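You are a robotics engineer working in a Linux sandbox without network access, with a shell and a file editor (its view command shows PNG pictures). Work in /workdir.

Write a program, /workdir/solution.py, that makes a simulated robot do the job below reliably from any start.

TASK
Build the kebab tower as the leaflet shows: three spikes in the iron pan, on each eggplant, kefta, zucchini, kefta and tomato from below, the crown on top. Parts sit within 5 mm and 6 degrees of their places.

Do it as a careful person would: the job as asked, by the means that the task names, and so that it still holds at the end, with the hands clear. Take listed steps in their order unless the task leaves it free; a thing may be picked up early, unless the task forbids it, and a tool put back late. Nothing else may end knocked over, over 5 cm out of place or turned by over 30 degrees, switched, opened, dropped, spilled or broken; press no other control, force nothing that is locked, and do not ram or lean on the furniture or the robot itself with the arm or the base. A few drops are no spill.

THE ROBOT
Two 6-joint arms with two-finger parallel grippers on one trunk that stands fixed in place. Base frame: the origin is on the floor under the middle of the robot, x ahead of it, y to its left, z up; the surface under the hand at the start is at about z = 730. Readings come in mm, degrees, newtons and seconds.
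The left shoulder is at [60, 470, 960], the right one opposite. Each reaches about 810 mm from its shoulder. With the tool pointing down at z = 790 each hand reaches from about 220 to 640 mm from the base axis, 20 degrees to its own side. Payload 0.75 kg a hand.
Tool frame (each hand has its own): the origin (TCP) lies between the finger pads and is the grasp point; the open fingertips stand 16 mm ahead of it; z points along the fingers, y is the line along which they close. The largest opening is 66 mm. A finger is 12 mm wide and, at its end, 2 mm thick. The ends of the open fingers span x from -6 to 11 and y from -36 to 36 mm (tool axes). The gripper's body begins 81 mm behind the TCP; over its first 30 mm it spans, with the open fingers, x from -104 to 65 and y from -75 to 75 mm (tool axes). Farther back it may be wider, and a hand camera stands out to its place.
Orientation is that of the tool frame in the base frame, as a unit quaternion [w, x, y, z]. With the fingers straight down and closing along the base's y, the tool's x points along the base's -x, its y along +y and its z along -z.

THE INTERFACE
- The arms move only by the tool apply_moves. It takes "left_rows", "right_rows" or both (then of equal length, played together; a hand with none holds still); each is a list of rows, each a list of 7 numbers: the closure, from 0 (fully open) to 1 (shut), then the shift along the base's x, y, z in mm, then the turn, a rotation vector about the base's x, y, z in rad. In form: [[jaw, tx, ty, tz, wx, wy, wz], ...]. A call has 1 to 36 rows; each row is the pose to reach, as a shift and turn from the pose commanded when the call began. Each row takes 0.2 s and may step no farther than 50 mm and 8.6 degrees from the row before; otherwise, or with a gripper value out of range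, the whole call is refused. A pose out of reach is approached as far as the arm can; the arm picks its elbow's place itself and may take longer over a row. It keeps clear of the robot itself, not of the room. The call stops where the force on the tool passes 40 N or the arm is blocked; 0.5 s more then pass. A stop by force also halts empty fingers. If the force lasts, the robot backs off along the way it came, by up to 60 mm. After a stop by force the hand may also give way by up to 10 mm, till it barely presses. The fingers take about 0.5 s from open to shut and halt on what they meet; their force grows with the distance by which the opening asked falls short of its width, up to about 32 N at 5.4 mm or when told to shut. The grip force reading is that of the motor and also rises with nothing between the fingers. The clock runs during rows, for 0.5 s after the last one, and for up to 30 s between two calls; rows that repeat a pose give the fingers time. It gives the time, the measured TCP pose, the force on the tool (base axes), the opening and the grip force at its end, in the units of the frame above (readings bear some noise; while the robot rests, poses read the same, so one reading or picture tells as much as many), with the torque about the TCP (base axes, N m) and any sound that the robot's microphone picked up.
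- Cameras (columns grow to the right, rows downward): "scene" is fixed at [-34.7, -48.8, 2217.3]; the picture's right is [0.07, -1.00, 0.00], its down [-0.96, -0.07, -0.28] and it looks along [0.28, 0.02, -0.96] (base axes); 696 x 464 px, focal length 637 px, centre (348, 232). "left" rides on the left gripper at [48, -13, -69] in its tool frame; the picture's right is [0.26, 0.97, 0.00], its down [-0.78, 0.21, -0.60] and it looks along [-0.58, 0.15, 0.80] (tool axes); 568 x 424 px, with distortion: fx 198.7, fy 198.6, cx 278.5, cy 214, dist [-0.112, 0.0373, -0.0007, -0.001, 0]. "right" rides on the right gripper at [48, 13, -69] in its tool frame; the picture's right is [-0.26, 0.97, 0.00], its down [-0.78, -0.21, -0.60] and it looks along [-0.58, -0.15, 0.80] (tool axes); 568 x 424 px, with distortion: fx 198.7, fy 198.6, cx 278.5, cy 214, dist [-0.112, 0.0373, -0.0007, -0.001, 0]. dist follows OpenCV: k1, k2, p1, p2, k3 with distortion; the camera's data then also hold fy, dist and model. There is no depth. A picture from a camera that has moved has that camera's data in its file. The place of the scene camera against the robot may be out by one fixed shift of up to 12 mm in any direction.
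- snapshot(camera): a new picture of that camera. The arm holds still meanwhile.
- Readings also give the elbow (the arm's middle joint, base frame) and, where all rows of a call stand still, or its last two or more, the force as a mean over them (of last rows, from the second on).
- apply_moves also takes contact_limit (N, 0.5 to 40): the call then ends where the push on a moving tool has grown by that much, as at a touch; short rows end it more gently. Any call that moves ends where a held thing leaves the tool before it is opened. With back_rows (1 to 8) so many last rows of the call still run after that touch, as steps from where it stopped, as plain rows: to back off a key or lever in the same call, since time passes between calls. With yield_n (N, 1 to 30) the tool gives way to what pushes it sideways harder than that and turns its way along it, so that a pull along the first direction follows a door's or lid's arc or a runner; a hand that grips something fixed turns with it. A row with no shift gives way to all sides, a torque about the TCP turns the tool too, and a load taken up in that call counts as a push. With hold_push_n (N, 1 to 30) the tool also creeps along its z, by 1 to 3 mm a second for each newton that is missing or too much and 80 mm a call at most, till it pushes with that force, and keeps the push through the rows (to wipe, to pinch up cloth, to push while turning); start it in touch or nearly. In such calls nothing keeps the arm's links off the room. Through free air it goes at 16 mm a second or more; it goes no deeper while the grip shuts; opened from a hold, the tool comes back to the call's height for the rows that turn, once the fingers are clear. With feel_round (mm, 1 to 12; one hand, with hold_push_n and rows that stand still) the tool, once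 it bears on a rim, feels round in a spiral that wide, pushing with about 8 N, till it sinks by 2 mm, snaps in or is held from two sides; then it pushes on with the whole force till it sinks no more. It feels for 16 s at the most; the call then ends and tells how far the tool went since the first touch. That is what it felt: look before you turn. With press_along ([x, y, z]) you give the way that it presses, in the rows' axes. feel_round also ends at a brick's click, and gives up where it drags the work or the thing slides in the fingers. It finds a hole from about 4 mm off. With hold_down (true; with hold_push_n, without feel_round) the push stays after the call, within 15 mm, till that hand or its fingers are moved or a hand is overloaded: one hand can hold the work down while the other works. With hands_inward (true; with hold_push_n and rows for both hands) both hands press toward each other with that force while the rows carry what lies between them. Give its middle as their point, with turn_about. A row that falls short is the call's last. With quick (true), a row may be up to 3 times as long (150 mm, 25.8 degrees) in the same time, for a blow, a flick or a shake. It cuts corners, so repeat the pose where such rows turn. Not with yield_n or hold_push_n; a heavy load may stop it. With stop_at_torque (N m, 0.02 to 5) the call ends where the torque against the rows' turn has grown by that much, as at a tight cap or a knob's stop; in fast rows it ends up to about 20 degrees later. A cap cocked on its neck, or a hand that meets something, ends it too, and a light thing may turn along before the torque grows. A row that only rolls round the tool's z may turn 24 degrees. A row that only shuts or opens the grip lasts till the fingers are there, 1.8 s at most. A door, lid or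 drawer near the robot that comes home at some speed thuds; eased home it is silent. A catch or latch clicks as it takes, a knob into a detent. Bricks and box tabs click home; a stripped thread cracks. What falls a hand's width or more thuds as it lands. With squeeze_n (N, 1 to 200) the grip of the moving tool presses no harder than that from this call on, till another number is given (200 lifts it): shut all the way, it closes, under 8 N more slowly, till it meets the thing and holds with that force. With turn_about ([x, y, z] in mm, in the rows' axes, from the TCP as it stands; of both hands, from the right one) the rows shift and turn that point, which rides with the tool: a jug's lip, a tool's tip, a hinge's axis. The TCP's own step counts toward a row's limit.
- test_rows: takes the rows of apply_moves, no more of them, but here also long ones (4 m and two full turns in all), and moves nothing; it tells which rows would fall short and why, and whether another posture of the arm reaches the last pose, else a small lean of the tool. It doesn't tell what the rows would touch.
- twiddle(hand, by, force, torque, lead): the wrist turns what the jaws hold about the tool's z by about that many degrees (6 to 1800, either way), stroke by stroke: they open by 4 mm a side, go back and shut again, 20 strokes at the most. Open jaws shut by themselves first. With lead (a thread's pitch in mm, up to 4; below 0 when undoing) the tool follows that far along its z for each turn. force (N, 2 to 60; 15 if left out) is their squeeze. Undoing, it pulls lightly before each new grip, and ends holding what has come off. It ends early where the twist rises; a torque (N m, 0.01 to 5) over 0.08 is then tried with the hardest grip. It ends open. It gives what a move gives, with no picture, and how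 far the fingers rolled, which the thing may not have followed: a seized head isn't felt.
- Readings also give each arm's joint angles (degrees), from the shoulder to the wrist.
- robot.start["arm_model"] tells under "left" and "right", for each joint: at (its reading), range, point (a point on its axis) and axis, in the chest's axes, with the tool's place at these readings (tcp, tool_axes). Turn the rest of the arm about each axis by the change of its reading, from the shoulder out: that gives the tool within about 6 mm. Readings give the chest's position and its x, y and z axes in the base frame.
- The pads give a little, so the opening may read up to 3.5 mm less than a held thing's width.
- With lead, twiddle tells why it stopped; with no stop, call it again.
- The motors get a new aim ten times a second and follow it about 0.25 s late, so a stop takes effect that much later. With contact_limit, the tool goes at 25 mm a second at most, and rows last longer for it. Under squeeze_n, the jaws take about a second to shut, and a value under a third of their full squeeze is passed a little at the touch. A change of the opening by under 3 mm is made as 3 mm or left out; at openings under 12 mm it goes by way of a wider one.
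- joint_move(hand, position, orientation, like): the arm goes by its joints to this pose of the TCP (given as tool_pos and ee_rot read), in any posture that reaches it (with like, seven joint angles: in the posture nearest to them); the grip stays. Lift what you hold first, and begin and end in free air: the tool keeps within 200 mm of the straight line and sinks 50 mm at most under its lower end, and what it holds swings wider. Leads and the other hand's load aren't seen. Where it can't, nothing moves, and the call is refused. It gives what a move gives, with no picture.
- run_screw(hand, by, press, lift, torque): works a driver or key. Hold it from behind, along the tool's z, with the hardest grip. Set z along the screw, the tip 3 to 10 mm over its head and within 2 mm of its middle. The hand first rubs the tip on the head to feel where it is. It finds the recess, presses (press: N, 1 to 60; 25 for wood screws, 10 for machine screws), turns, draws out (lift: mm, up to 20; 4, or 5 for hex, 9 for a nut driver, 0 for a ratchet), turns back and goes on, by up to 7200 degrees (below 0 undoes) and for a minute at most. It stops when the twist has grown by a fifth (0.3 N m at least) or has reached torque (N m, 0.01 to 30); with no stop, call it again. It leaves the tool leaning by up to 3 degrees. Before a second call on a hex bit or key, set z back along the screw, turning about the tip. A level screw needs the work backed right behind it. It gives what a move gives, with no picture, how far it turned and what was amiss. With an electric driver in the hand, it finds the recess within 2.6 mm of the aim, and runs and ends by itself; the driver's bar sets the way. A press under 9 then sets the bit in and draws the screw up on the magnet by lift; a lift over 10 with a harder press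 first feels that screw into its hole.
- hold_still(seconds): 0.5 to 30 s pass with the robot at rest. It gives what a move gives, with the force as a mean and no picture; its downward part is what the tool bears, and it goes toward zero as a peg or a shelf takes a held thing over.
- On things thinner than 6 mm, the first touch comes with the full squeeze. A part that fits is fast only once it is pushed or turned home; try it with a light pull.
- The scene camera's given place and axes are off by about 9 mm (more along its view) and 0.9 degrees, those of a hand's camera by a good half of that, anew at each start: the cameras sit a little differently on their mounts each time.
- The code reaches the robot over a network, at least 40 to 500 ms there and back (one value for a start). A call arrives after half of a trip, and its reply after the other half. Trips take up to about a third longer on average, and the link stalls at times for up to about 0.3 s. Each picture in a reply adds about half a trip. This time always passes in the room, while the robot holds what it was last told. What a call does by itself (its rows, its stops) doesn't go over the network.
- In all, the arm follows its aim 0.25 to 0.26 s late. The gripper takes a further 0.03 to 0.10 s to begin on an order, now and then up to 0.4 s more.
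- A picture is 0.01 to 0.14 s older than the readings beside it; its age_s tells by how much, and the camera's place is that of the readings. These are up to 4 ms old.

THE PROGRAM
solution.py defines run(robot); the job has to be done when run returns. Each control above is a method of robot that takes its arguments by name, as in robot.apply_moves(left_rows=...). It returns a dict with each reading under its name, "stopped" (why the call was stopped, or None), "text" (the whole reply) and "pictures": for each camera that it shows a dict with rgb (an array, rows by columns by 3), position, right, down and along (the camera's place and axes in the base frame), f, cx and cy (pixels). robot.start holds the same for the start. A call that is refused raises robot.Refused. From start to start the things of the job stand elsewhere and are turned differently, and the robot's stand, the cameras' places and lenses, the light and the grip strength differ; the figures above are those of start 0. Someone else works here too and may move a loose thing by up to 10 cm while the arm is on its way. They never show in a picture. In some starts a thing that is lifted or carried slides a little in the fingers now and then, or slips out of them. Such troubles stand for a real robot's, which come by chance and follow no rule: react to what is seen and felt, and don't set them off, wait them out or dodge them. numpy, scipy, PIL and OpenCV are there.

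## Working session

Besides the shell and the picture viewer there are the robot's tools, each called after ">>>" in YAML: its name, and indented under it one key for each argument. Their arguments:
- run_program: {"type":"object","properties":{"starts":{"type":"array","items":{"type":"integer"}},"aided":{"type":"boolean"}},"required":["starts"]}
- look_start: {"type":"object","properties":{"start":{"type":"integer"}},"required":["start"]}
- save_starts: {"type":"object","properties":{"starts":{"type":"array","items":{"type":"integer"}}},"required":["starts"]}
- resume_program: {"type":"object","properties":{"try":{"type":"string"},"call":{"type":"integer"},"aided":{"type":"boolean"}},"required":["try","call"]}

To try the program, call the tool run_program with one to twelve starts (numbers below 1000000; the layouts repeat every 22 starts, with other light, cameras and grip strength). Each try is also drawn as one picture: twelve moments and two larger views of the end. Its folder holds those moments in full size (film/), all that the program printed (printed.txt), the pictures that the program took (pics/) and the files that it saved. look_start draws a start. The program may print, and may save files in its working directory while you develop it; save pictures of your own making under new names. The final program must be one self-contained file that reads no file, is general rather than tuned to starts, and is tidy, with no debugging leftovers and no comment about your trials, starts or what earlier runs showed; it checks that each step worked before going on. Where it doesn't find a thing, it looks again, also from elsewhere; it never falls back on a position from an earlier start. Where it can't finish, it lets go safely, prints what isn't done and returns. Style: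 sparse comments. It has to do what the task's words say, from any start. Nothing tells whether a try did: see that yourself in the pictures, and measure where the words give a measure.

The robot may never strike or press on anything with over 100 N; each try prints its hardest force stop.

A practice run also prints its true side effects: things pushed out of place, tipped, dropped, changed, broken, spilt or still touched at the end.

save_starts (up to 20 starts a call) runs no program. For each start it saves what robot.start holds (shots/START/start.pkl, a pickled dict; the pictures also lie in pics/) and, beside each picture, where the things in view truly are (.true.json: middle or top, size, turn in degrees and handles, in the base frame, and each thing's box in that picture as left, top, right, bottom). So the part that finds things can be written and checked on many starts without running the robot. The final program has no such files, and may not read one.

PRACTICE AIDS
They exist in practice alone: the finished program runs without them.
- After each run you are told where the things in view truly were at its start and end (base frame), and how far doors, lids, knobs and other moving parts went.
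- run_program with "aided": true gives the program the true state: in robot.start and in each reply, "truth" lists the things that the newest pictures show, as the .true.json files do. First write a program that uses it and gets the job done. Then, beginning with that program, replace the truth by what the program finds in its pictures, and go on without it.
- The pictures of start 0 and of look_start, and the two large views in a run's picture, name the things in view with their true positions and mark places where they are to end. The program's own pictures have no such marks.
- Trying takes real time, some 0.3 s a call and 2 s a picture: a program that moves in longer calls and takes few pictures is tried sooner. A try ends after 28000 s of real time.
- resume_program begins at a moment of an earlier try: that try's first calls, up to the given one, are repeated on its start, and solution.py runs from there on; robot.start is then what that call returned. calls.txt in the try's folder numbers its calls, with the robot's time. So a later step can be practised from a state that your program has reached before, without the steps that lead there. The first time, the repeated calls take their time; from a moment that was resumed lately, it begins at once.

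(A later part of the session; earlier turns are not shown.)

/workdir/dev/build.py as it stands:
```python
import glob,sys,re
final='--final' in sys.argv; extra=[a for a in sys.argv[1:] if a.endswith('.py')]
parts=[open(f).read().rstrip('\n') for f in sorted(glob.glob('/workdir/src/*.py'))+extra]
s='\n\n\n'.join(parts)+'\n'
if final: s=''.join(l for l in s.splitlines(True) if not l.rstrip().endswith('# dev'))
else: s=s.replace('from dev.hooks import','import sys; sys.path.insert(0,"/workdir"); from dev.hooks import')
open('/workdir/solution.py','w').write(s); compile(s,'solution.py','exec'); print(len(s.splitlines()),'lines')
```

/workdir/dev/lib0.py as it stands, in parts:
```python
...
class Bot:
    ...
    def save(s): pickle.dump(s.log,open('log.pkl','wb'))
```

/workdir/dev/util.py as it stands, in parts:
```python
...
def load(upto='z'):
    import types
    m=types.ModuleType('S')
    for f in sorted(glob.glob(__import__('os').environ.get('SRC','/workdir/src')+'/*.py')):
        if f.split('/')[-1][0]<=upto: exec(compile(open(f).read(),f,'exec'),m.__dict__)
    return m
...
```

>>> run_program:
  starts: [20,21,29,30,31,32,33,34,35,36]
  aided: false

```text
start 20: the program ran to its end; ended at 1093 s after 531 calls; force stops 0; side effects: none; picture: runs/027_start20/film.png
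truly, at the start (base frame, mm): iron drip pan middle [449.0, -103.0, 745.0], turned -91.0 degrees; steel spike middle [544.0, -257.0, 820.0], turned -96.0 degrees; steel spike middle [539.0, -312.0, 820.0], turned -96.0 degrees; steel spike middle [533.0, -367.0, 820.0], turned -96.0 degrees; eggplant round middle [427.0, 293.0, 748.0], turned 2.0 degrees; eggplant round middle [279.0, 202.0, 741.0], turned 144.0 degrees; eggplant round middle [644.0, 247.0, 741.0], turned 142.0 degrees; kefta patty middle [372.0, -562.0, 742.0], turned -86.0 degrees; kefta patty middle [648.0, -337.0, 742.0], turned 49.0 degrees; kefta patty middle [370.0, -487.0, 747.0], turned 79.0 degrees; zucchini round middle [591.0, 336.0, 740.0], turned -43.0 degrees; zucchini round middle [489.0, 155.0, 748.0], turned -91.0 degrees; zucchini round middle [293.0, -8.0, 740.0], turned 131.0 degrees; kefta patty middle [446.0, -309.0, 750.0], turned 173.0 degrees; kefta patty middle [297.0, -169.0, 742.0], turned 91.0 degrees; kefta patty middle [474.0, -452.0, 750.0], turned -63.0 degrees
truly, at the end (base frame, mm): iron drip pan middle [449.0, -103.0, 745.0], turned -91.0 degrees; steel spike middle [425.0, -59.0, 826.0], turned -65.0 degrees; eggplant round middle [423.0, -144.0, 781.0], turned -105.0 degrees; eggplant round middle [425.0, -59.0, 781.0], turned 106.0 degrees; kefta patty middle [498.0, -104.0, 848.0], turned 81.0 degrees; kefta patty middle [423.0, -59.0, 848.0], turned -132.0 degrees; zucchini round middle [424.0, -59.0, 826.0], turned -115.0 degrees; zucchini round middle [423.0, -146.0, 826.0], turned -61.0 degrees; kefta patty middle [422.0, -146.0, 804.0], turned 148.0 degrees; kefta patty middle [425.0, -59.0, 804.0], turned 104.0 degrees; kefta patty middle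 [422.0, -146.0, 848.0], turned 2.0 degrees; small tomato middle [423.0, -59.0, 875.0], turned -9.0 degrees; small tomato middle [498.0, -104.0, 875.0], turned 130.0 degrees; small tomato middle [422.0, -146.0, 875.0], turned -145.0 degrees; spike crown middle [442.0, -112.0, 918.0], turned 147.0 degrees; meat board middle [394.0, -352.0, 734.0], turned -89.0 degrees
Trying again, since the place for the tomato is not to be made out.
The tower is built.

start 21: the program ran to its end; ended at 1043 s after 461 calls; force stops 0; side effects: none; picture: runs/027_start21/film.png
truly, at the start (base frame, mm): iron drip pan middle [508.0, -3.0, 745.0], turned -93.0 degrees; steel spike middle [549.0, -167.0, 820.0], turned -73.0 degrees; steel spike middle [564.0, -220.0, 820.0], turned -73.0 degrees; steel spike middle [580.0, -273.0, 820.0], turned -73.0 degrees; eggplant round middle [354.0, 394.0, 747.0], turned -119.0 degrees; eggplant round middle [430.0, 263.0, 749.0], turned 161.0 degrees; eggplant round middle [276.0, 299.0, 741.0], turned -73.0 degrees; kefta patty middle [278.0, -91.0, 742.0], turned 121.0 degrees; kefta patty middle [337.0, -243.0, 750.0], turned 156.0 degrees; kefta patty middle [405.0, -298.0, 750.0], turned -152.0 degrees; zucchini round middle [468.0, 421.0, 740.0], turned -130.0 degrees; zucchini round middle [350.0, 93.0, 740.0], turned 83.0 degrees; zucchini round middle [596.0, 388.0, 740.0], turned 126.0 degrees; kefta patty middle [467.0, -381.0, 747.0], turned 160.0 degrees; kefta patty middle [298.0, -4.0, 742.0], turned -30.0 degrees; kefta patty middle [272.0, -333.0, 745.0], turned -33.0 degrees
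truly, at the end (base frame, mm): iron drip pan middle [508.0, -3.0, 745.0], turned -93.0 degrees; eggplant round middle [481.0, -45.0, 781.0], turned 111.0 degrees; eggplant round middle [557.0, -5.0, 781.0], turned 44.0 degrees; eggplant round middle [484.0, 41.0, 781.0], turned 35.0 degrees; kefta patty middle [485.0, 41.0, 804.0], turned 157.0 degrees; kefta patty middle [557.0, -5.0, 848.0], turned -84.0 degrees; kefta patty middle [480.0, -45.0, 848.0], turned -44.0 degrees; zucchini round middle [558.0, -4.0, 826.0], turned 87.0 degrees; zucchini round middle [481.0, -44.0, 826.0], turned 65.0 degrees; zucchini round middle [486.0, 42.0, 826.0], turned 95.0 degrees; kefta patty middle [558.0, -5.0, 804.0], turned -144.0 degrees; kefta patty middle [482.0, -45.0, 804.0], turned 1.0 degrees; kefta patty middle [485.0, 43.0, 848.0], turned -136.0 degrees; small tomato middle [484.0, 41.0, 875.0], turned -126.0 degrees; small tomato middle [481.0, -45.0, 875.0], turned -152.0 degrees; small tomato middle [557.0, -5.0, 875.0], turned -37.0 degrees
Trying again, since this grip does not suit the kefta as it lies.
The tower is built.

start 29: the program ran to its end; ended at 940 s after 491 calls; force stops 0; side effects: none; picture: runs/027_start29/film.png
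truly, at the start (base frame, mm): iron drip pan middle [521.0, -24.0, 745.0], turned -89.0 degrees; steel spike middle [569.0, -202.0, 820.0], turned -76.0 degrees; steel spike middle [582.0, -255.0, 820.0], turned -76.0 degrees; steel spike middle [595.0, -308.0, 820.0], turned -76.0 degrees; eggplant round middle [619.0, 255.0, 747.0], turned -122.0 degrees; eggplant round middle [395.0, 251.0, 749.0], turned 105.0 degrees; eggplant round middle [347.0, -93.0, 741.0], turned 38.0 degrees; kefta patty middle [350.0, -188.0, 750.0], turned 53.0 degrees; kefta patty middle [483.0, -197.0, 750.0], turned 114.0 degrees; kefta patty middle [520.0, -494.0, 742.0], turned 110.0 degrees; zucchini round middle [371.0, 40.0, 740.0], turned 129.0 degrees; zucchini round middle [365.0, 351.0, 744.0], turned -126.0 degrees; zucchini round middle [458.0, 115.0, 748.0], turned 93.0 degrees; kefta patty middle [501.0, -397.0, 750.0], turned 133.0 degrees; kefta patty middle [352.0, -368.0, 750.0], turned 18.0 degrees; kefta patty middle [679.0, -180.0, 742.0], turned -22.0 degrees
truly, at the end (base frame, mm): iron drip pan middle [521.0, -24.0, 745.0], turned -89.0 degrees; eggplant round middle [495.0, 19.0, 781.0], turned -158.0 degrees; eggplant round middle [497.0, -67.0, 781.0], turned -147.0 degrees; eggplant round middle [571.0, -23.0, 781.0], turned -28.0 degrees; kefta patty middle [497.0, 19.0, 804.0], turned -80.0 degrees; kefta patty middle [572.0, -24.0, 804.0], turned -150.0 degrees; kefta patty middle [497.0, -67.0, 804.0], turned 91.0 degrees; zucchini round middle [497.0, -67.0, 826.0], turned 111.0 degrees; zucchini round middle [571.0, -23.0, 826.0], turned 72.0 degrees; zucchini round middle [497.0, 20.0, 826.0], turned 111.0 degrees; kefta patty middle [497.0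, -66.0, 848.0], turned -149.0 degrees; kefta patty middle [571.0, -22.0, 848.0], turned -51.0 degrees; kefta patty middle [496.0, 19.0, 848.0], turned -34.0 degrees; small tomato middle [571.0, -23.0, 875.0], turned -89.0 degrees; small tomato middle [495.0, 20.0, 875.0], turned 118.0 degrees; small tomato middle [497.0, -67.0, 875.0], turned 145.0 degrees
Trying again, since the crown is not where it was.
The tower is built.

start 30: the program ran to its end; ended at 922 s after 455 calls; force stops 0; side effects: none; picture: runs/027_start30/film.png
truly, at the start (base frame, mm): iron drip pan middle [471.0, -37.0, 745.0], turned -84.0 degrees; steel spike middle [518.0, -188.0, 820.0], turned -96.0 degrees; steel spike middle [512.0, -243.0, 820.0], turned -96.0 degrees; steel spike middle [506.0, -297.0, 820.0], turned -96.0 degrees; eggplant round middle [321.0, 265.0, 749.0], turned -62.0 degrees; eggplant round middle [655.0, 297.0, 741.0], turned 120.0 degrees; eggplant round middle [313.0, 7.0, 741.0], turned 43.0 degrees; kefta patty middle [275.0, -378.0, 747.0], turned 135.0 degrees; kefta patty middle [292.0, -166.0, 747.0], turned -106.0 degrees; kefta patty middle [437.0, -394.0, 750.0], turned -12.0 degrees; zucchini round middle [517.0, 393.0, 740.0], turned -130.0 degrees; zucchini round middle [445.0, 311.0, 748.0], turned -1.0 degrees; zucchini round middle [275.0, -72.0, 740.0], turned -142.0 degrees; kefta patty middle [587.0, -363.0, 742.0], turned -176.0 degrees; kefta patty middle [390.0, -196.0, 750.0], turned -79.0 degrees; kefta patty middle [721.0, -442.0, 742.0], turned 136.0 degrees
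truly, at the end (base frame, mm): iron drip pan middle [471.0, -37.0, 745.0], turned -84.0 degrees; eggplant round middle [521.0, -31.0, 781.0], turned -15.0 degrees; eggplant round middle [441.0, 4.0, 781.0], turned 83.0 degrees; eggplant round middle [450.0, -83.0, 781.0], turned 62.0 degrees; kefta patty middle [452.0, -83.0, 848.0], turned 0.0 degrees; kefta patty middle [450.0, -83.0, 804.0], turned -159.0 degrees; kefta patty middle [441.0, 3.0, 848.0], turned -48.0 degrees; zucchini round middle [442.0, 4.0, 826.0], turned 152.0 degrees; zucchini round middle [522.0, -30.0, 826.0], turned 65.0 degrees; zucchini round middle [451.0, -83.0, 826.0], turned 147.0 degrees; kefta patty middle [521.0, -32.0, 804.0], turned -139.0 degrees; kefta patty middle [521.0, -31.0, 848.0], turned -130.0 degrees; kefta patty middle [441.0, 3.0, 804.0], turned 147.0 degrees; small tomato middle [442.0, 4.0, 875.0], turned 144.0 degrees; small tomato middle [451.0, -83.0, 875.0], turned -58.0 degrees; small tomato middle [520.0, -32.0, 875.0], turned 50.0 degrees
The tower is built.

start 31: the program ran to its end; ended at 1010 s after 518 calls; force stops 0; side effects: none; picture: runs/027_start31/film.png
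truly, at the start (base frame, mm): iron drip pan middle [492.0, -95.0, 745.0], turned -95.0 degrees; steel spike middle [568.0, -272.0, 820.0], turned -85.0 degrees; steel spike middle [573.0, -327.0, 820.0], turned -85.0 degrees; steel spike middle [578.0, -381.0, 820.0], turned -85.0 degrees; eggplant round middle [432.0, 61.0, 749.0], turned 177.0 degrees; eggplant round middle [510.0, 221.0, 749.0], turned 81.0 degrees; eggplant round middle [272.0, 37.0, 741.0], turned 56.0 degrees; kefta patty middle [383.0, -294.0, 750.0], turned 145.0 degrees; kefta patty middle [667.0, -262.0, 742.0], turned -166.0 degrees; kefta patty middle [291.0, -389.0, 746.0], turned -53.0 degrees; zucchini round middle [265.0, 154.0, 740.0], turned 80.0 degrees; zucchini round middle [270.0, 230.0, 740.0], turned 88.0 degrees; zucchini round middle [305.0, -49.0, 740.0], turned 23.0 degrees; kefta patty middle [421.0, -438.0, 750.0], turned -126.0 degrees; kefta patty middle [308.0, -160.0, 742.0], turned -104.0 degrees; kefta patty middle [449.0, -566.0, 742.0], turned 50.0 degrees
truly, at the end (base frame, mm): iron drip pan middle [492.0, -95.0, 745.0], turned -95.0 degrees; steel spike middle [471.0, -49.0, 826.0], turned -37.0 degrees; eggplant round middle [464.0, -135.0, 781.0], turned 129.0 degrees; eggplant round middle [471.0, -49.0, 781.0], turned 1.0 degrees; eggplant round middle [543.0, -98.0, 781.0], turned 13.0 degrees; kefta patty middle [541.0, -100.0, 848.0], turned 79.0 degrees; kefta patty middle [463.0, -136.0, 804.0], turned -147.0 degrees; kefta patty middle [463.0, -137.0, 848.0], turned 162.0 degrees; zucchini round middle [542.0, -99.0, 826.0], turned 33.0 degrees; zucchini round middle [471.0, -50.0, 826.0], turned -159.0 degrees; zucchini round middle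 [463.0, -137.0, 826.0], turned 31.0 degrees; kefta patty middle [472.0, -50.0, 848.0], turned 24.0 degrees; kefta patty middle [472.0, -50.0, 804.0], turned -93.0 degrees; kefta patty middle [541.0, -99.0, 804.0], turned -167.0 degrees; small tomato middle [542.0, -100.0, 875.0], turned -40.0 degrees; small tomato middle [470.0, -49.0, 875.0], turned 39.0 degrees
Trying again, since the left arm does not reach so far.
The tower is built.

start 32: the program ran to its end; ended at 1247 s after 535 calls; force stops 0; side effects: none; picture: runs/027_start32/film.png
truly, at the start (base frame, mm): iron drip pan middle [464.0, -1.0, 745.0], turned -96.0 degrees; steel spike middle [536.0, -190.0, 820.0], turned -94.0 degrees; steel spike middle [532.0, -245.0, 820.0], turned -94.0 degrees; steel spike middle [528.0, -300.0, 820.0], turned -94.0 degrees; eggplant round middle [583.0, 244.0, 741.0], turned -33.0 degrees; eggplant round middle [297.0, 407.0, 741.0], turned -36.0 degrees; eggplant round middle [294.0, 136.0, 748.0], turned -49.0 degrees; kefta patty middle [302.0, -447.0, 742.0], turned -115.0 degrees; kefta patty middle [360.0, -348.0, 750.0], turned 84.0 degrees; kefta patty middle [497.0, -419.0, 742.0], turned -77.0 degrees; zucchini round middle [488.0, 251.0, 748.0], turned 95.0 degrees; zucchini round middle [450.0, 323.0, 748.0], turned -171.0 degrees; zucchini round middle [376.0, 324.0, 748.0], turned 12.0 degrees; kefta patty middle [307.0, -15.0, 742.0], turned -146.0 degrees; kefta patty middle [736.0, -228.0, 742.0], turned -165.0 degrees; kefta patty middle [270.0, -202.0, 742.0], turned 172.0 degrees
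truly, at the end (base frame, mm): iron drip pan middle [464.0, -1.0, 745.0], turned -96.0 degrees; steel spike middle [444.0, 45.0, 826.0], turned -22.0 degrees; eggplant round middle [444.0, 45.0, 781.0], turned -81.0 degrees; eggplant round middle [434.0, -41.0, 781.0], turned -155.0 degrees; eggplant round middle [513.0, -6.0, 781.0], turned -34.0 degrees; kefta patty middle [434.0, -42.0, 848.0], turned 47.0 degrees; kefta patty middle [444.0, 44.0, 848.0], turned -126.0 degrees; kefta patty middle [513.0, -6.0, 804.0], turned 43.0 degrees; zucchini round middle [445.0, 45.0, 826.0], turned 40.0 degrees; zucchini round middle [515.0, -6.0, 826.0], turned 39.0 degrees; zucchini round middle [435.0, -40.0, 826.0], turned -90.0 degrees; kefta patty middle [443.0, 45.0, 804.0], turned -158.0 degrees; kefta patty middle [514.0, -7.0, 848.0], turned -100.0 degrees; kefta patty middle [434.0, -42.0, 804.0], turned 69.0 degrees; small tomato middle [434.0, -41.0, 875.0], turned -160.0 degrees; small tomato middle [514.0, -5.0, 875.0], turned -124.0 degrees
Trying again, since the place for the tomato is not to be made out.
The tower is built.

start 33: the program ran to its end; ended at 980 s after 477 calls; force stops 0; side effects: none; picture: runs/027_start33/film.png
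truly, at the start (base frame, mm): iron drip pan middle [432.0, -33.0, 745.0], turned 177.0 degrees; steel spike middle [595.0, -200.0, 820.0], turned -90.0 degrees; steel spike middle [595.0, -255.0, 820.0], turned -90.0 degrees; steel spike middle [595.0, -310.0, 820.0], turned -90.0 degrees; eggplant round middle [507.0, 290.0, 749.0], turned 58.0 degrees; eggplant round middle [624.0, 378.0, 741.0], turned 57.0 degrees; eggplant round middle [388.0, 139.0, 749.0], turned 72.0 degrees; kefta patty middle [595.0, 4.0, 742.0], turned 46.0 degrees; kefta patty middle [670.0, -305.0, 742.0], turned 158.0 degrees; kefta patty middle [327.0, -417.0, 742.0], turned -173.0 degrees; zucchini round middle [390.0, 222.0, 748.0], turned -150.0 degrees; zucchini round middle [583.0, 205.0, 748.0], turned 0.0 degrees; kefta patty middle [522.0, -181.0, 750.0], turned 111.0 degrees; kefta patty middle [630.0, -130.0, 742.0], turned -18.0 degrees; kefta patty middle [414.0, -430.0, 746.0], turned -83.0 degrees; small tomato middle [507.0, 388.0, 745.0], turned -136.0 degrees
truly, at the end (base frame, mm): iron drip pan middle [432.0, -33.0, 745.0], turned 177.0 degrees; steel spike middle [391.0, -5.0, 826.0], turned -54.0 degrees; eggplant round middle [477.0, -10.0, 781.0], turned -76.0 degrees; eggplant round middle [390.0, -5.0, 781.0], turned -21.0 degrees; eggplant round middle [430.0, -82.0, 781.0], turned 108.0 degrees; kefta patty middle [477.0, -11.0, 848.0], turned 32.0 degrees; kefta patty middle [429.0, -84.0, 848.0], turned -149.0 degrees; kefta patty middle [390.0, -6.0, 848.0], turned -12.0 degrees; zucchini round middle [428.0, -83.0, 826.0], turned 118.0 degrees; zucchini round middle [476.0, -10.0, 826.0], turned 109.0 degrees; zucchini round middle [390.0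, -5.0, 826.0], turned -33.0 degrees; kefta patty middle [476.0, -11.0, 804.0], turned 117.0 degrees; kefta patty middle [391.0, -6.0, 804.0], turned -25.0 degrees; kefta patty middle [428.0, -83.0, 804.0], turned 58.0 degrees; small tomato middle [390.0, -5.0, 875.0], turned 110.0 degrees; small tomato middle [477.0, -10.0, 875.0], turned 57.0 degrees
The tower is built.

start 34: the program ran to its end; ended at 839 s after 451 calls; force stops 0; side effects: none; picture: runs/027_start34/film.png
truly, at the start (base frame, mm): iron drip pan middle [499.0, 19.0, 745.0], turned -91.0 degrees; steel spike middle [543.0, -137.0, 820.0], turned -82.0 degrees; steel spike middle [551.0, -191.0, 820.0], turned -82.0 degrees; steel spike middle [558.0, -246.0, 820.0], turned -82.0 degrees; eggplant round middle [510.0, 219.0, 749.0], turned 111.0 degrees; eggplant round middle [353.0, 217.0, 749.0], turned -112.0 degrees; eggplant round middle [365.0, 439.0, 741.0], turned -162.0 degrees; kefta patty middle [290.0, -409.0, 742.0], turned -77.0 degrees; kefta patty middle [405.0, -400.0, 742.0], turned -50.0 degrees; kefta patty middle [649.0, -219.0, 742.0], turned 148.0 degrees; zucchini round middle [358.0, 308.0, 748.0], turned -85.0 degrees; zucchini round middle [485.0, 399.0, 745.0], turned -156.0 degrees; zucchini round middle [318.0, 65.0, 740.0], turned -64.0 degrees; kefta patty middle [506.0, -430.0, 742.0], turned 173.0 degrees; kefta patty middle [354.0, -274.0, 750.0], turned 134.0 degrees; kefta patty middle [281.0, -145.0, 747.0], turned -161.0 degrees
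truly, at the end (base frame, mm): iron drip pan middle [499.0, 19.0, 745.0], turned -91.0 degrees; eggplant round middle [549.0, 18.0, 781.0], turned 47.0 degrees; eggplant round middle [474.0, 64.0, 781.0], turned -4.0 degrees; eggplant round middle [473.0, -24.0, 781.0], turned 68.0 degrees; kefta patty middle [475.0, 63.0, 848.0], turned -148.0 degrees; kefta patty middle [472.0, -24.0, 848.0], turned -116.0 degrees; kefta patty middle [472.0, -25.0, 804.0], turned 171.0 degrees; zucchini round middle [549.0, 19.0, 826.0], turned -7.0 degrees; zucchini round middle [474.0, 63.0, 826.0], turned 78.0 degrees; zucchini round middle [473.0, -23.0, 826.0], turned -76.0 degrees; kefta patty middle [548.0, 18.0, 804.0], turned 133.0 degrees; kefta patty middle [549.0, 17.0, 848.0], turned 56.0 degrees; kefta patty middle [474.0, 64.0, 804.0], turned -83.0 degrees; small tomato middle [550.0, 19.0, 875.0], turned 115.0 degrees; small tomato middle [473.0, -23.0, 875.0], turned -24.0 degrees; small tomato middle [474.0, 62.0, 875.0], turned -106.0 degrees
The tower is built.

start 35: the program ran to its end; ended at 886 s after 475 calls; force stops 0; side effects: none; picture: runs/027_start35/film.png
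truly, at the start (base frame, mm): iron drip pan middle [522.0, 6.0, 745.0], turned -90.0 degrees; steel spike middle [545.0, -150.0, 820.0], turned -90.0 degrees; steel spike middle [545.0, -205.0, 820.0], turned -90.0 degrees; steel spike middle [545.0, -260.0, 820.0], turned -90.0 degrees; eggplant round middle [480.0, 429.0, 741.0], turned -100.0 degrees; eggplant round middle [384.0, 203.0, 749.0], turned -141.0 degrees; eggplant round middle [277.0, 109.0, 741.0], turned -162.0 degrees; kefta patty middle [450.0, -427.0, 742.0], turned 153.0 degrees; kefta patty middle [685.0, -279.0, 742.0], turned -3.0 degrees; kefta patty middle [419.0, -273.0, 750.0], turned 114.0 degrees; zucchini round middle [461.0, 242.0, 748.0], turned -150.0 degrees; zucchini round middle [551.0, 261.0, 748.0], turned 58.0 degrees; zucchini round middle [565.0, 348.0, 747.0], turned -48.0 degrees; kefta patty middle [317.0, -208.0, 746.0], turned -77.0 degrees; kefta patty middle [354.0, -406.0, 742.0], turned 96.0 degrees; kefta patty middle [275.0, -94.0, 742.0], turned 46.0 degrees
truly, at the end (base frame, mm): iron drip pan middle [522.0, 6.0, 745.0], turned -90.0 degrees; eggplant round middle [571.0, 5.0, 781.0], turned 123.0 degrees; eggplant round middle [496.0, 49.0, 781.0], turned 128.0 degrees; eggplant round middle [497.0, -37.0, 781.0], turned 150.0 degrees; kefta patty middle [572.0, 7.0, 848.0], turned 98.0 degrees; kefta patty middle [572.0, 7.0, 804.0], turned 15.0 degrees; kefta patty middle [496.0, -38.0, 848.0], turned -144.0 degrees; zucchini round middle [573.0, 6.0, 826.0], turned 106.0 degrees; zucchini round middle [497.0, 49.0, 826.0], turned 58.0 degrees; zucchini round middle [497.0, -37.0, 826.0], turned -52.0 degrees; kefta patty middle [497.0, -37.0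, 804.0], turned 153.0 degrees; kefta patty middle [497.0, 50.0, 848.0], turned -13.0 degrees; kefta patty middle [496.0, 50.0, 804.0], turned 105.0 degrees; small tomato middle [496.0, 50.0, 875.0], turned -124.0 degrees; small tomato middle [573.0, 6.0, 875.0], turned 132.0 degrees; small tomato middle [497.0, -37.0, 875.0], turned -130.0 degrees
The tower is built.

start 36: the program ran to its end; ended at 973 s after 481 calls; force stops 0; side effects: none; picture: runs/027_start36/film.png
truly, at the start (base frame, mm): iron drip pan middle [515.0, -36.0, 745.0], turned -89.0 degrees; steel spike middle [575.0, -232.0, 820.0], turned -93.0 degrees; steel spike middle [572.0, -287.0, 820.0], turned -93.0 degrees; steel spike middle [569.0, -342.0, 820.0], turned -93.0 degrees; eggplant round middle [487.0, 123.0, 749.0], turned -111.0 degrees; eggplant round middle [404.0, 270.0, 749.0], turned 176.0 degrees; eggplant round middle [307.0, 170.0, 741.0], turned -134.0 degrees; kefta patty middle [361.0, -87.0, 742.0], turned -176.0 degrees; kefta patty middle [688.0, -258.0, 742.0], turned 154.0 degrees; kefta patty middle [392.0, -445.0, 742.0], turned 176.0 degrees; zucchini round middle [524.0, 383.0, 740.0], turned -22.0 degrees; zucchini round middle [383.0, 384.0, 740.0], turned 93.0 degrees; zucchini round middle [649.0, 165.0, 740.0], turned 64.0 degrees; kefta patty middle [671.0, -351.0, 742.0], turned 32.0 degrees; kefta patty middle [398.0, -177.0, 750.0], turned 1.0 degrees; kefta patty middle [365.0, -257.0, 750.0], turned -120.0 degrees
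truly, at the end (base frame, mm): iron drip pan middle [515.0, -36.0, 745.0], turned -89.0 degrees; steel spike middle [489.0, 7.0, 826.0], turned -57.0 degrees; eggplant round middle [489.0, 7.0, 781.0], turned -159.0 degrees; eggplant round middle [491.0, -80.0, 781.0], turned -69.0 degrees; eggplant round middle [565.0, -35.0, 781.0], turned -94.0 degrees; kefta patty middle [490.0, 6.0, 804.0], turned -165.0 degrees; kefta patty middle [565.0, -36.0, 804.0], turned 166.0 degrees; kefta patty middle [564.0, -36.0, 848.0], turned 127.0 degrees; zucchini round middle [565.0, -36.0, 826.0], turned -148.0 degrees; zucchini round middle [492.0, -80.0, 826.0], turned -34.0 degrees; zucchini round middle [488.0, 7.0, 826.0], turned 40.0 degrees; kefta patty middle [491.0, -80.0, 804.0], turned 68.0 degrees; kefta patty middle [490.0, -81.0, 848.0], turned 56.0 degrees; kefta patty middle [489.0, 7.0, 848.0], turned 134.0 degrees; small tomato middle [489.0, 6.0, 875.0], turned -117.0 degrees; small tomato middle [490.0, -80.0, 875.0], turned 79.0 degrees
The tower is built.
```

```bash
cd /workdir && cp solution.py /tmp/solution_027.py && ls runs/027_start20 runs/027_start20/film && ls runs/027_start20/pics | tail -8 && python3 -c "
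from PIL import Image
print(Image.open('runs/027_start20/film.png').size)" && cat dev/t35.py && tail -12 runs/027_start20/calls.txt
```

```text
runs/027_start20:
calls.txt
film
film.png
pics
printed.txt
solution.py

runs/027_start20/film:
00_0s.png
01_39s.png
02_68s.png
03_138s.png
04_197s.png
05_253s.png
06_352s.png
07_444s.png
08_621s.png
09_857s.png
10_949s.png
11_1093s.png
575_right.json
575_right.png
576_left.json
576_left.png
580_right.json
580_right.png
581_left.json
581_left.png
(1280, 1000)
# last side picture of each run: the crown on the tower
from see import *
ims=[]
for run in sorted(d.split('/')[-1] for p in sys.argv[1:] for d in glob.glob(f'/workdir/runs/{p}*')):
    P=pics(run); x=[x for t,x in log(run) if t=='show' and x['name']=='placed'][-1]; B=bodies_of(x)
    v=view_of(P,x['views'][1]); ims.append(draw(S,v,[],2,.6,crop=(B[0].p-[0,0,50],105),text=run))
sheet(ims,'a',4)
520 1073.0 s snapshot
521 1073.3 s snapshot
522 1076.8 s apply_moves
523 1076.9 s snapshot
524 1077.1 s snapshot
525 1078.8 s apply_moves
526 1080.7 s apply_moves
527 1082.7 s apply_moves
528 1082.9 s snapshot
529 1083.1 s snapshot
530 1089.0 s apply_moves
531 1093.1 s apply_moves
```

View /workdir/runs/027_start20/film.png

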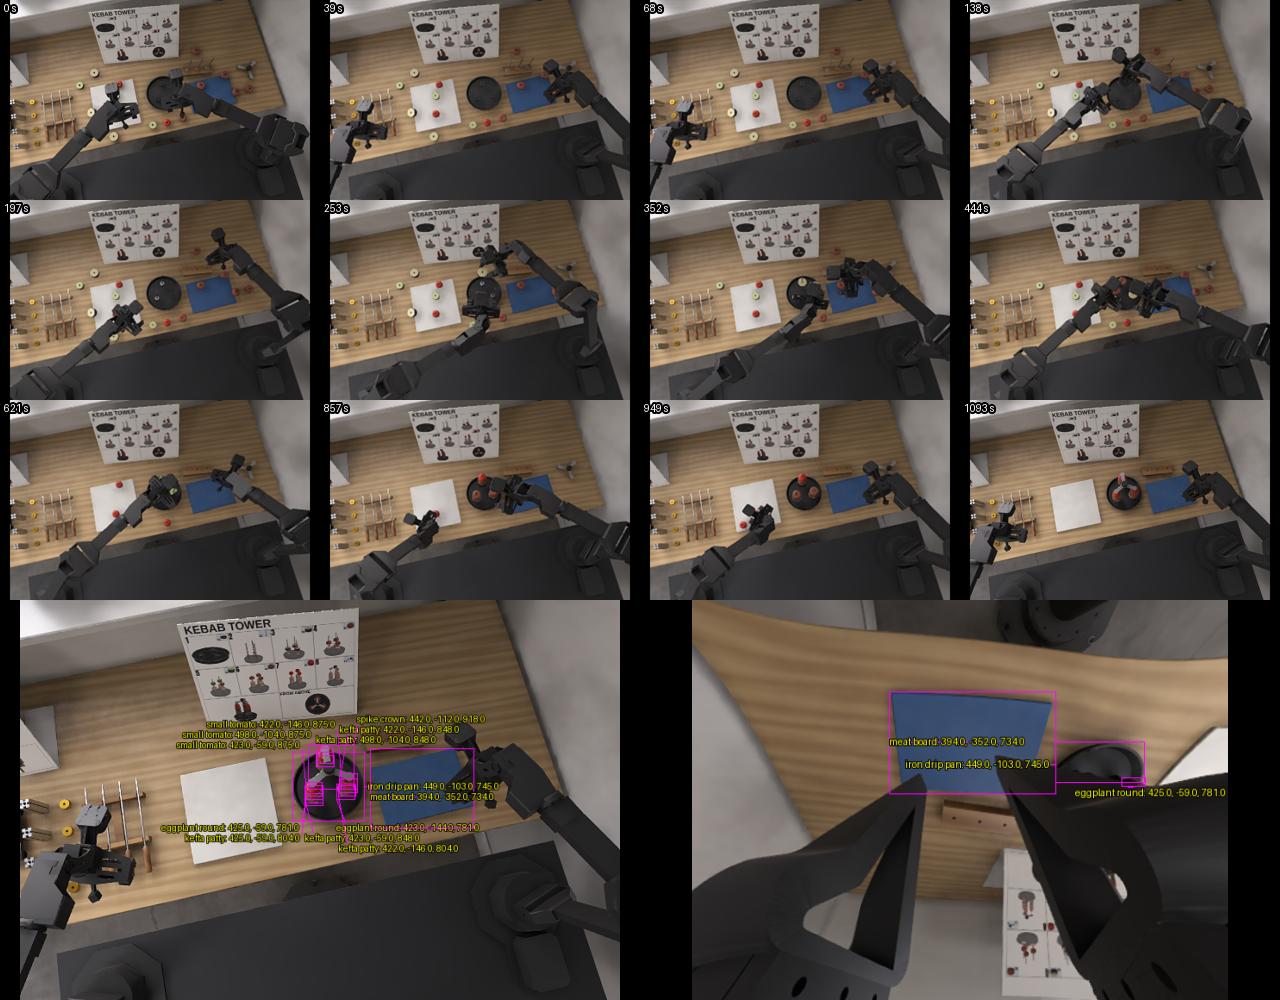

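```bash
cd /workdir/dev && cat > t50.py <<'EOF'
# final-build runs: crop the tower from the last side picture and the last film frame
import sys, glob, json, re, os, numpy as np, cv2
from PIL import Image, ImageDraw
tiles = []
for run in sorted(d for p in sys.argv[1:] for d in glob.glob(f'/workdir/runs/{p}*')):
    files = sorted(glob.glob(run + '/pics/*.png'), key=lambda f: int(os.path.basename(f).split('_')[0]))
    own, side = files[-2:]
    cam = json.load(open(side[:-4] + '.json'))
    im = np.array(Image.open(side).convert('RGB'))
    red = cv2.GaussianBlur(((im[..., 0].astype(int) - im[..., 1] * 1.9) > 10).astype(np.float32), (0, 0), 18)
    y, x = np.unravel_index(red.argmax(), red.shape)
    x0, y0 = int(np.clip(x - 100, 0, im.shape[1] - 200)), int(np.clip(y - 90, 0, im.shape[0] - 200))
    t = Image.fromarray(im[y0:y0 + 200, x0:x0 + 200]).resize((320, 320), Image.LANCZOS)
    ImageDraw.Draw(t).text((3, 3), os.path.basename(run), fill=(255, 255, 0))
    tiles.append(t)
cols = 5 if len(tiles) == 10 else 4
S = Image.new('RGB', (320 * cols, 320 * -(-len(tiles) // cols)))
for i, t in enumerate(tiles): S.paste(t, (320 * (i % cols), 320 * (i // cols)))
S.save('/workdir/v/a.png')
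EOF
ls /workdir/v /workdir/dev/v 2>&1 | head -5; python3 t50.py 027
```

```text
ls: cannot access '/workdir/dev/v': No such file or directory
/workdir/v:
a.png
b.png
c.png
```

View /workdir/v/a.png

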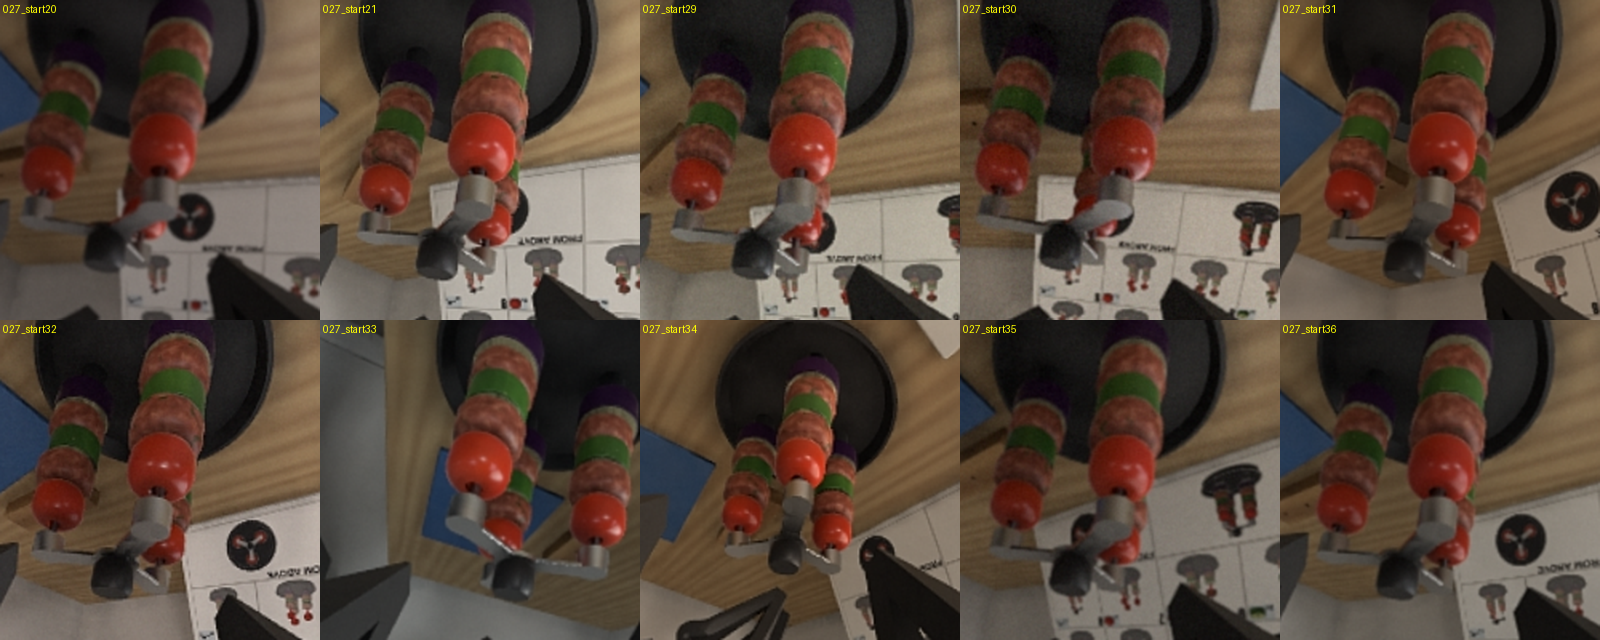

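```bash
cd /workdir && python3 dev/build.py && cat dev/summ.py
```

```text
1690 lines
# short summary of runs
import sys,glob,re
for f in sorted(g for p in sys.argv[1:] for g in glob.glob(f'/workdir/runs/{p}*/notes.txt')):
    L=open(f).read().splitlines()
    ev=[re.sub(r'\s+',' ',l)[:150] for l in L if re.search(r'TROUBLE|STOPPED|LOST|NOT ENTERED|SOUND|INJECT|PLACED \w+ False',l)]
    print(f.split('/')[-2],L[-1].split(']')[0],'placed',sum(bool(re.search(r'PLACED \w+ True',l)) for l in L),'relays',sum('RELAY' in l for l in L),'measures',sum('  miss' in l for l in L))
    for e in ev[:14]: print('    ',e)
```

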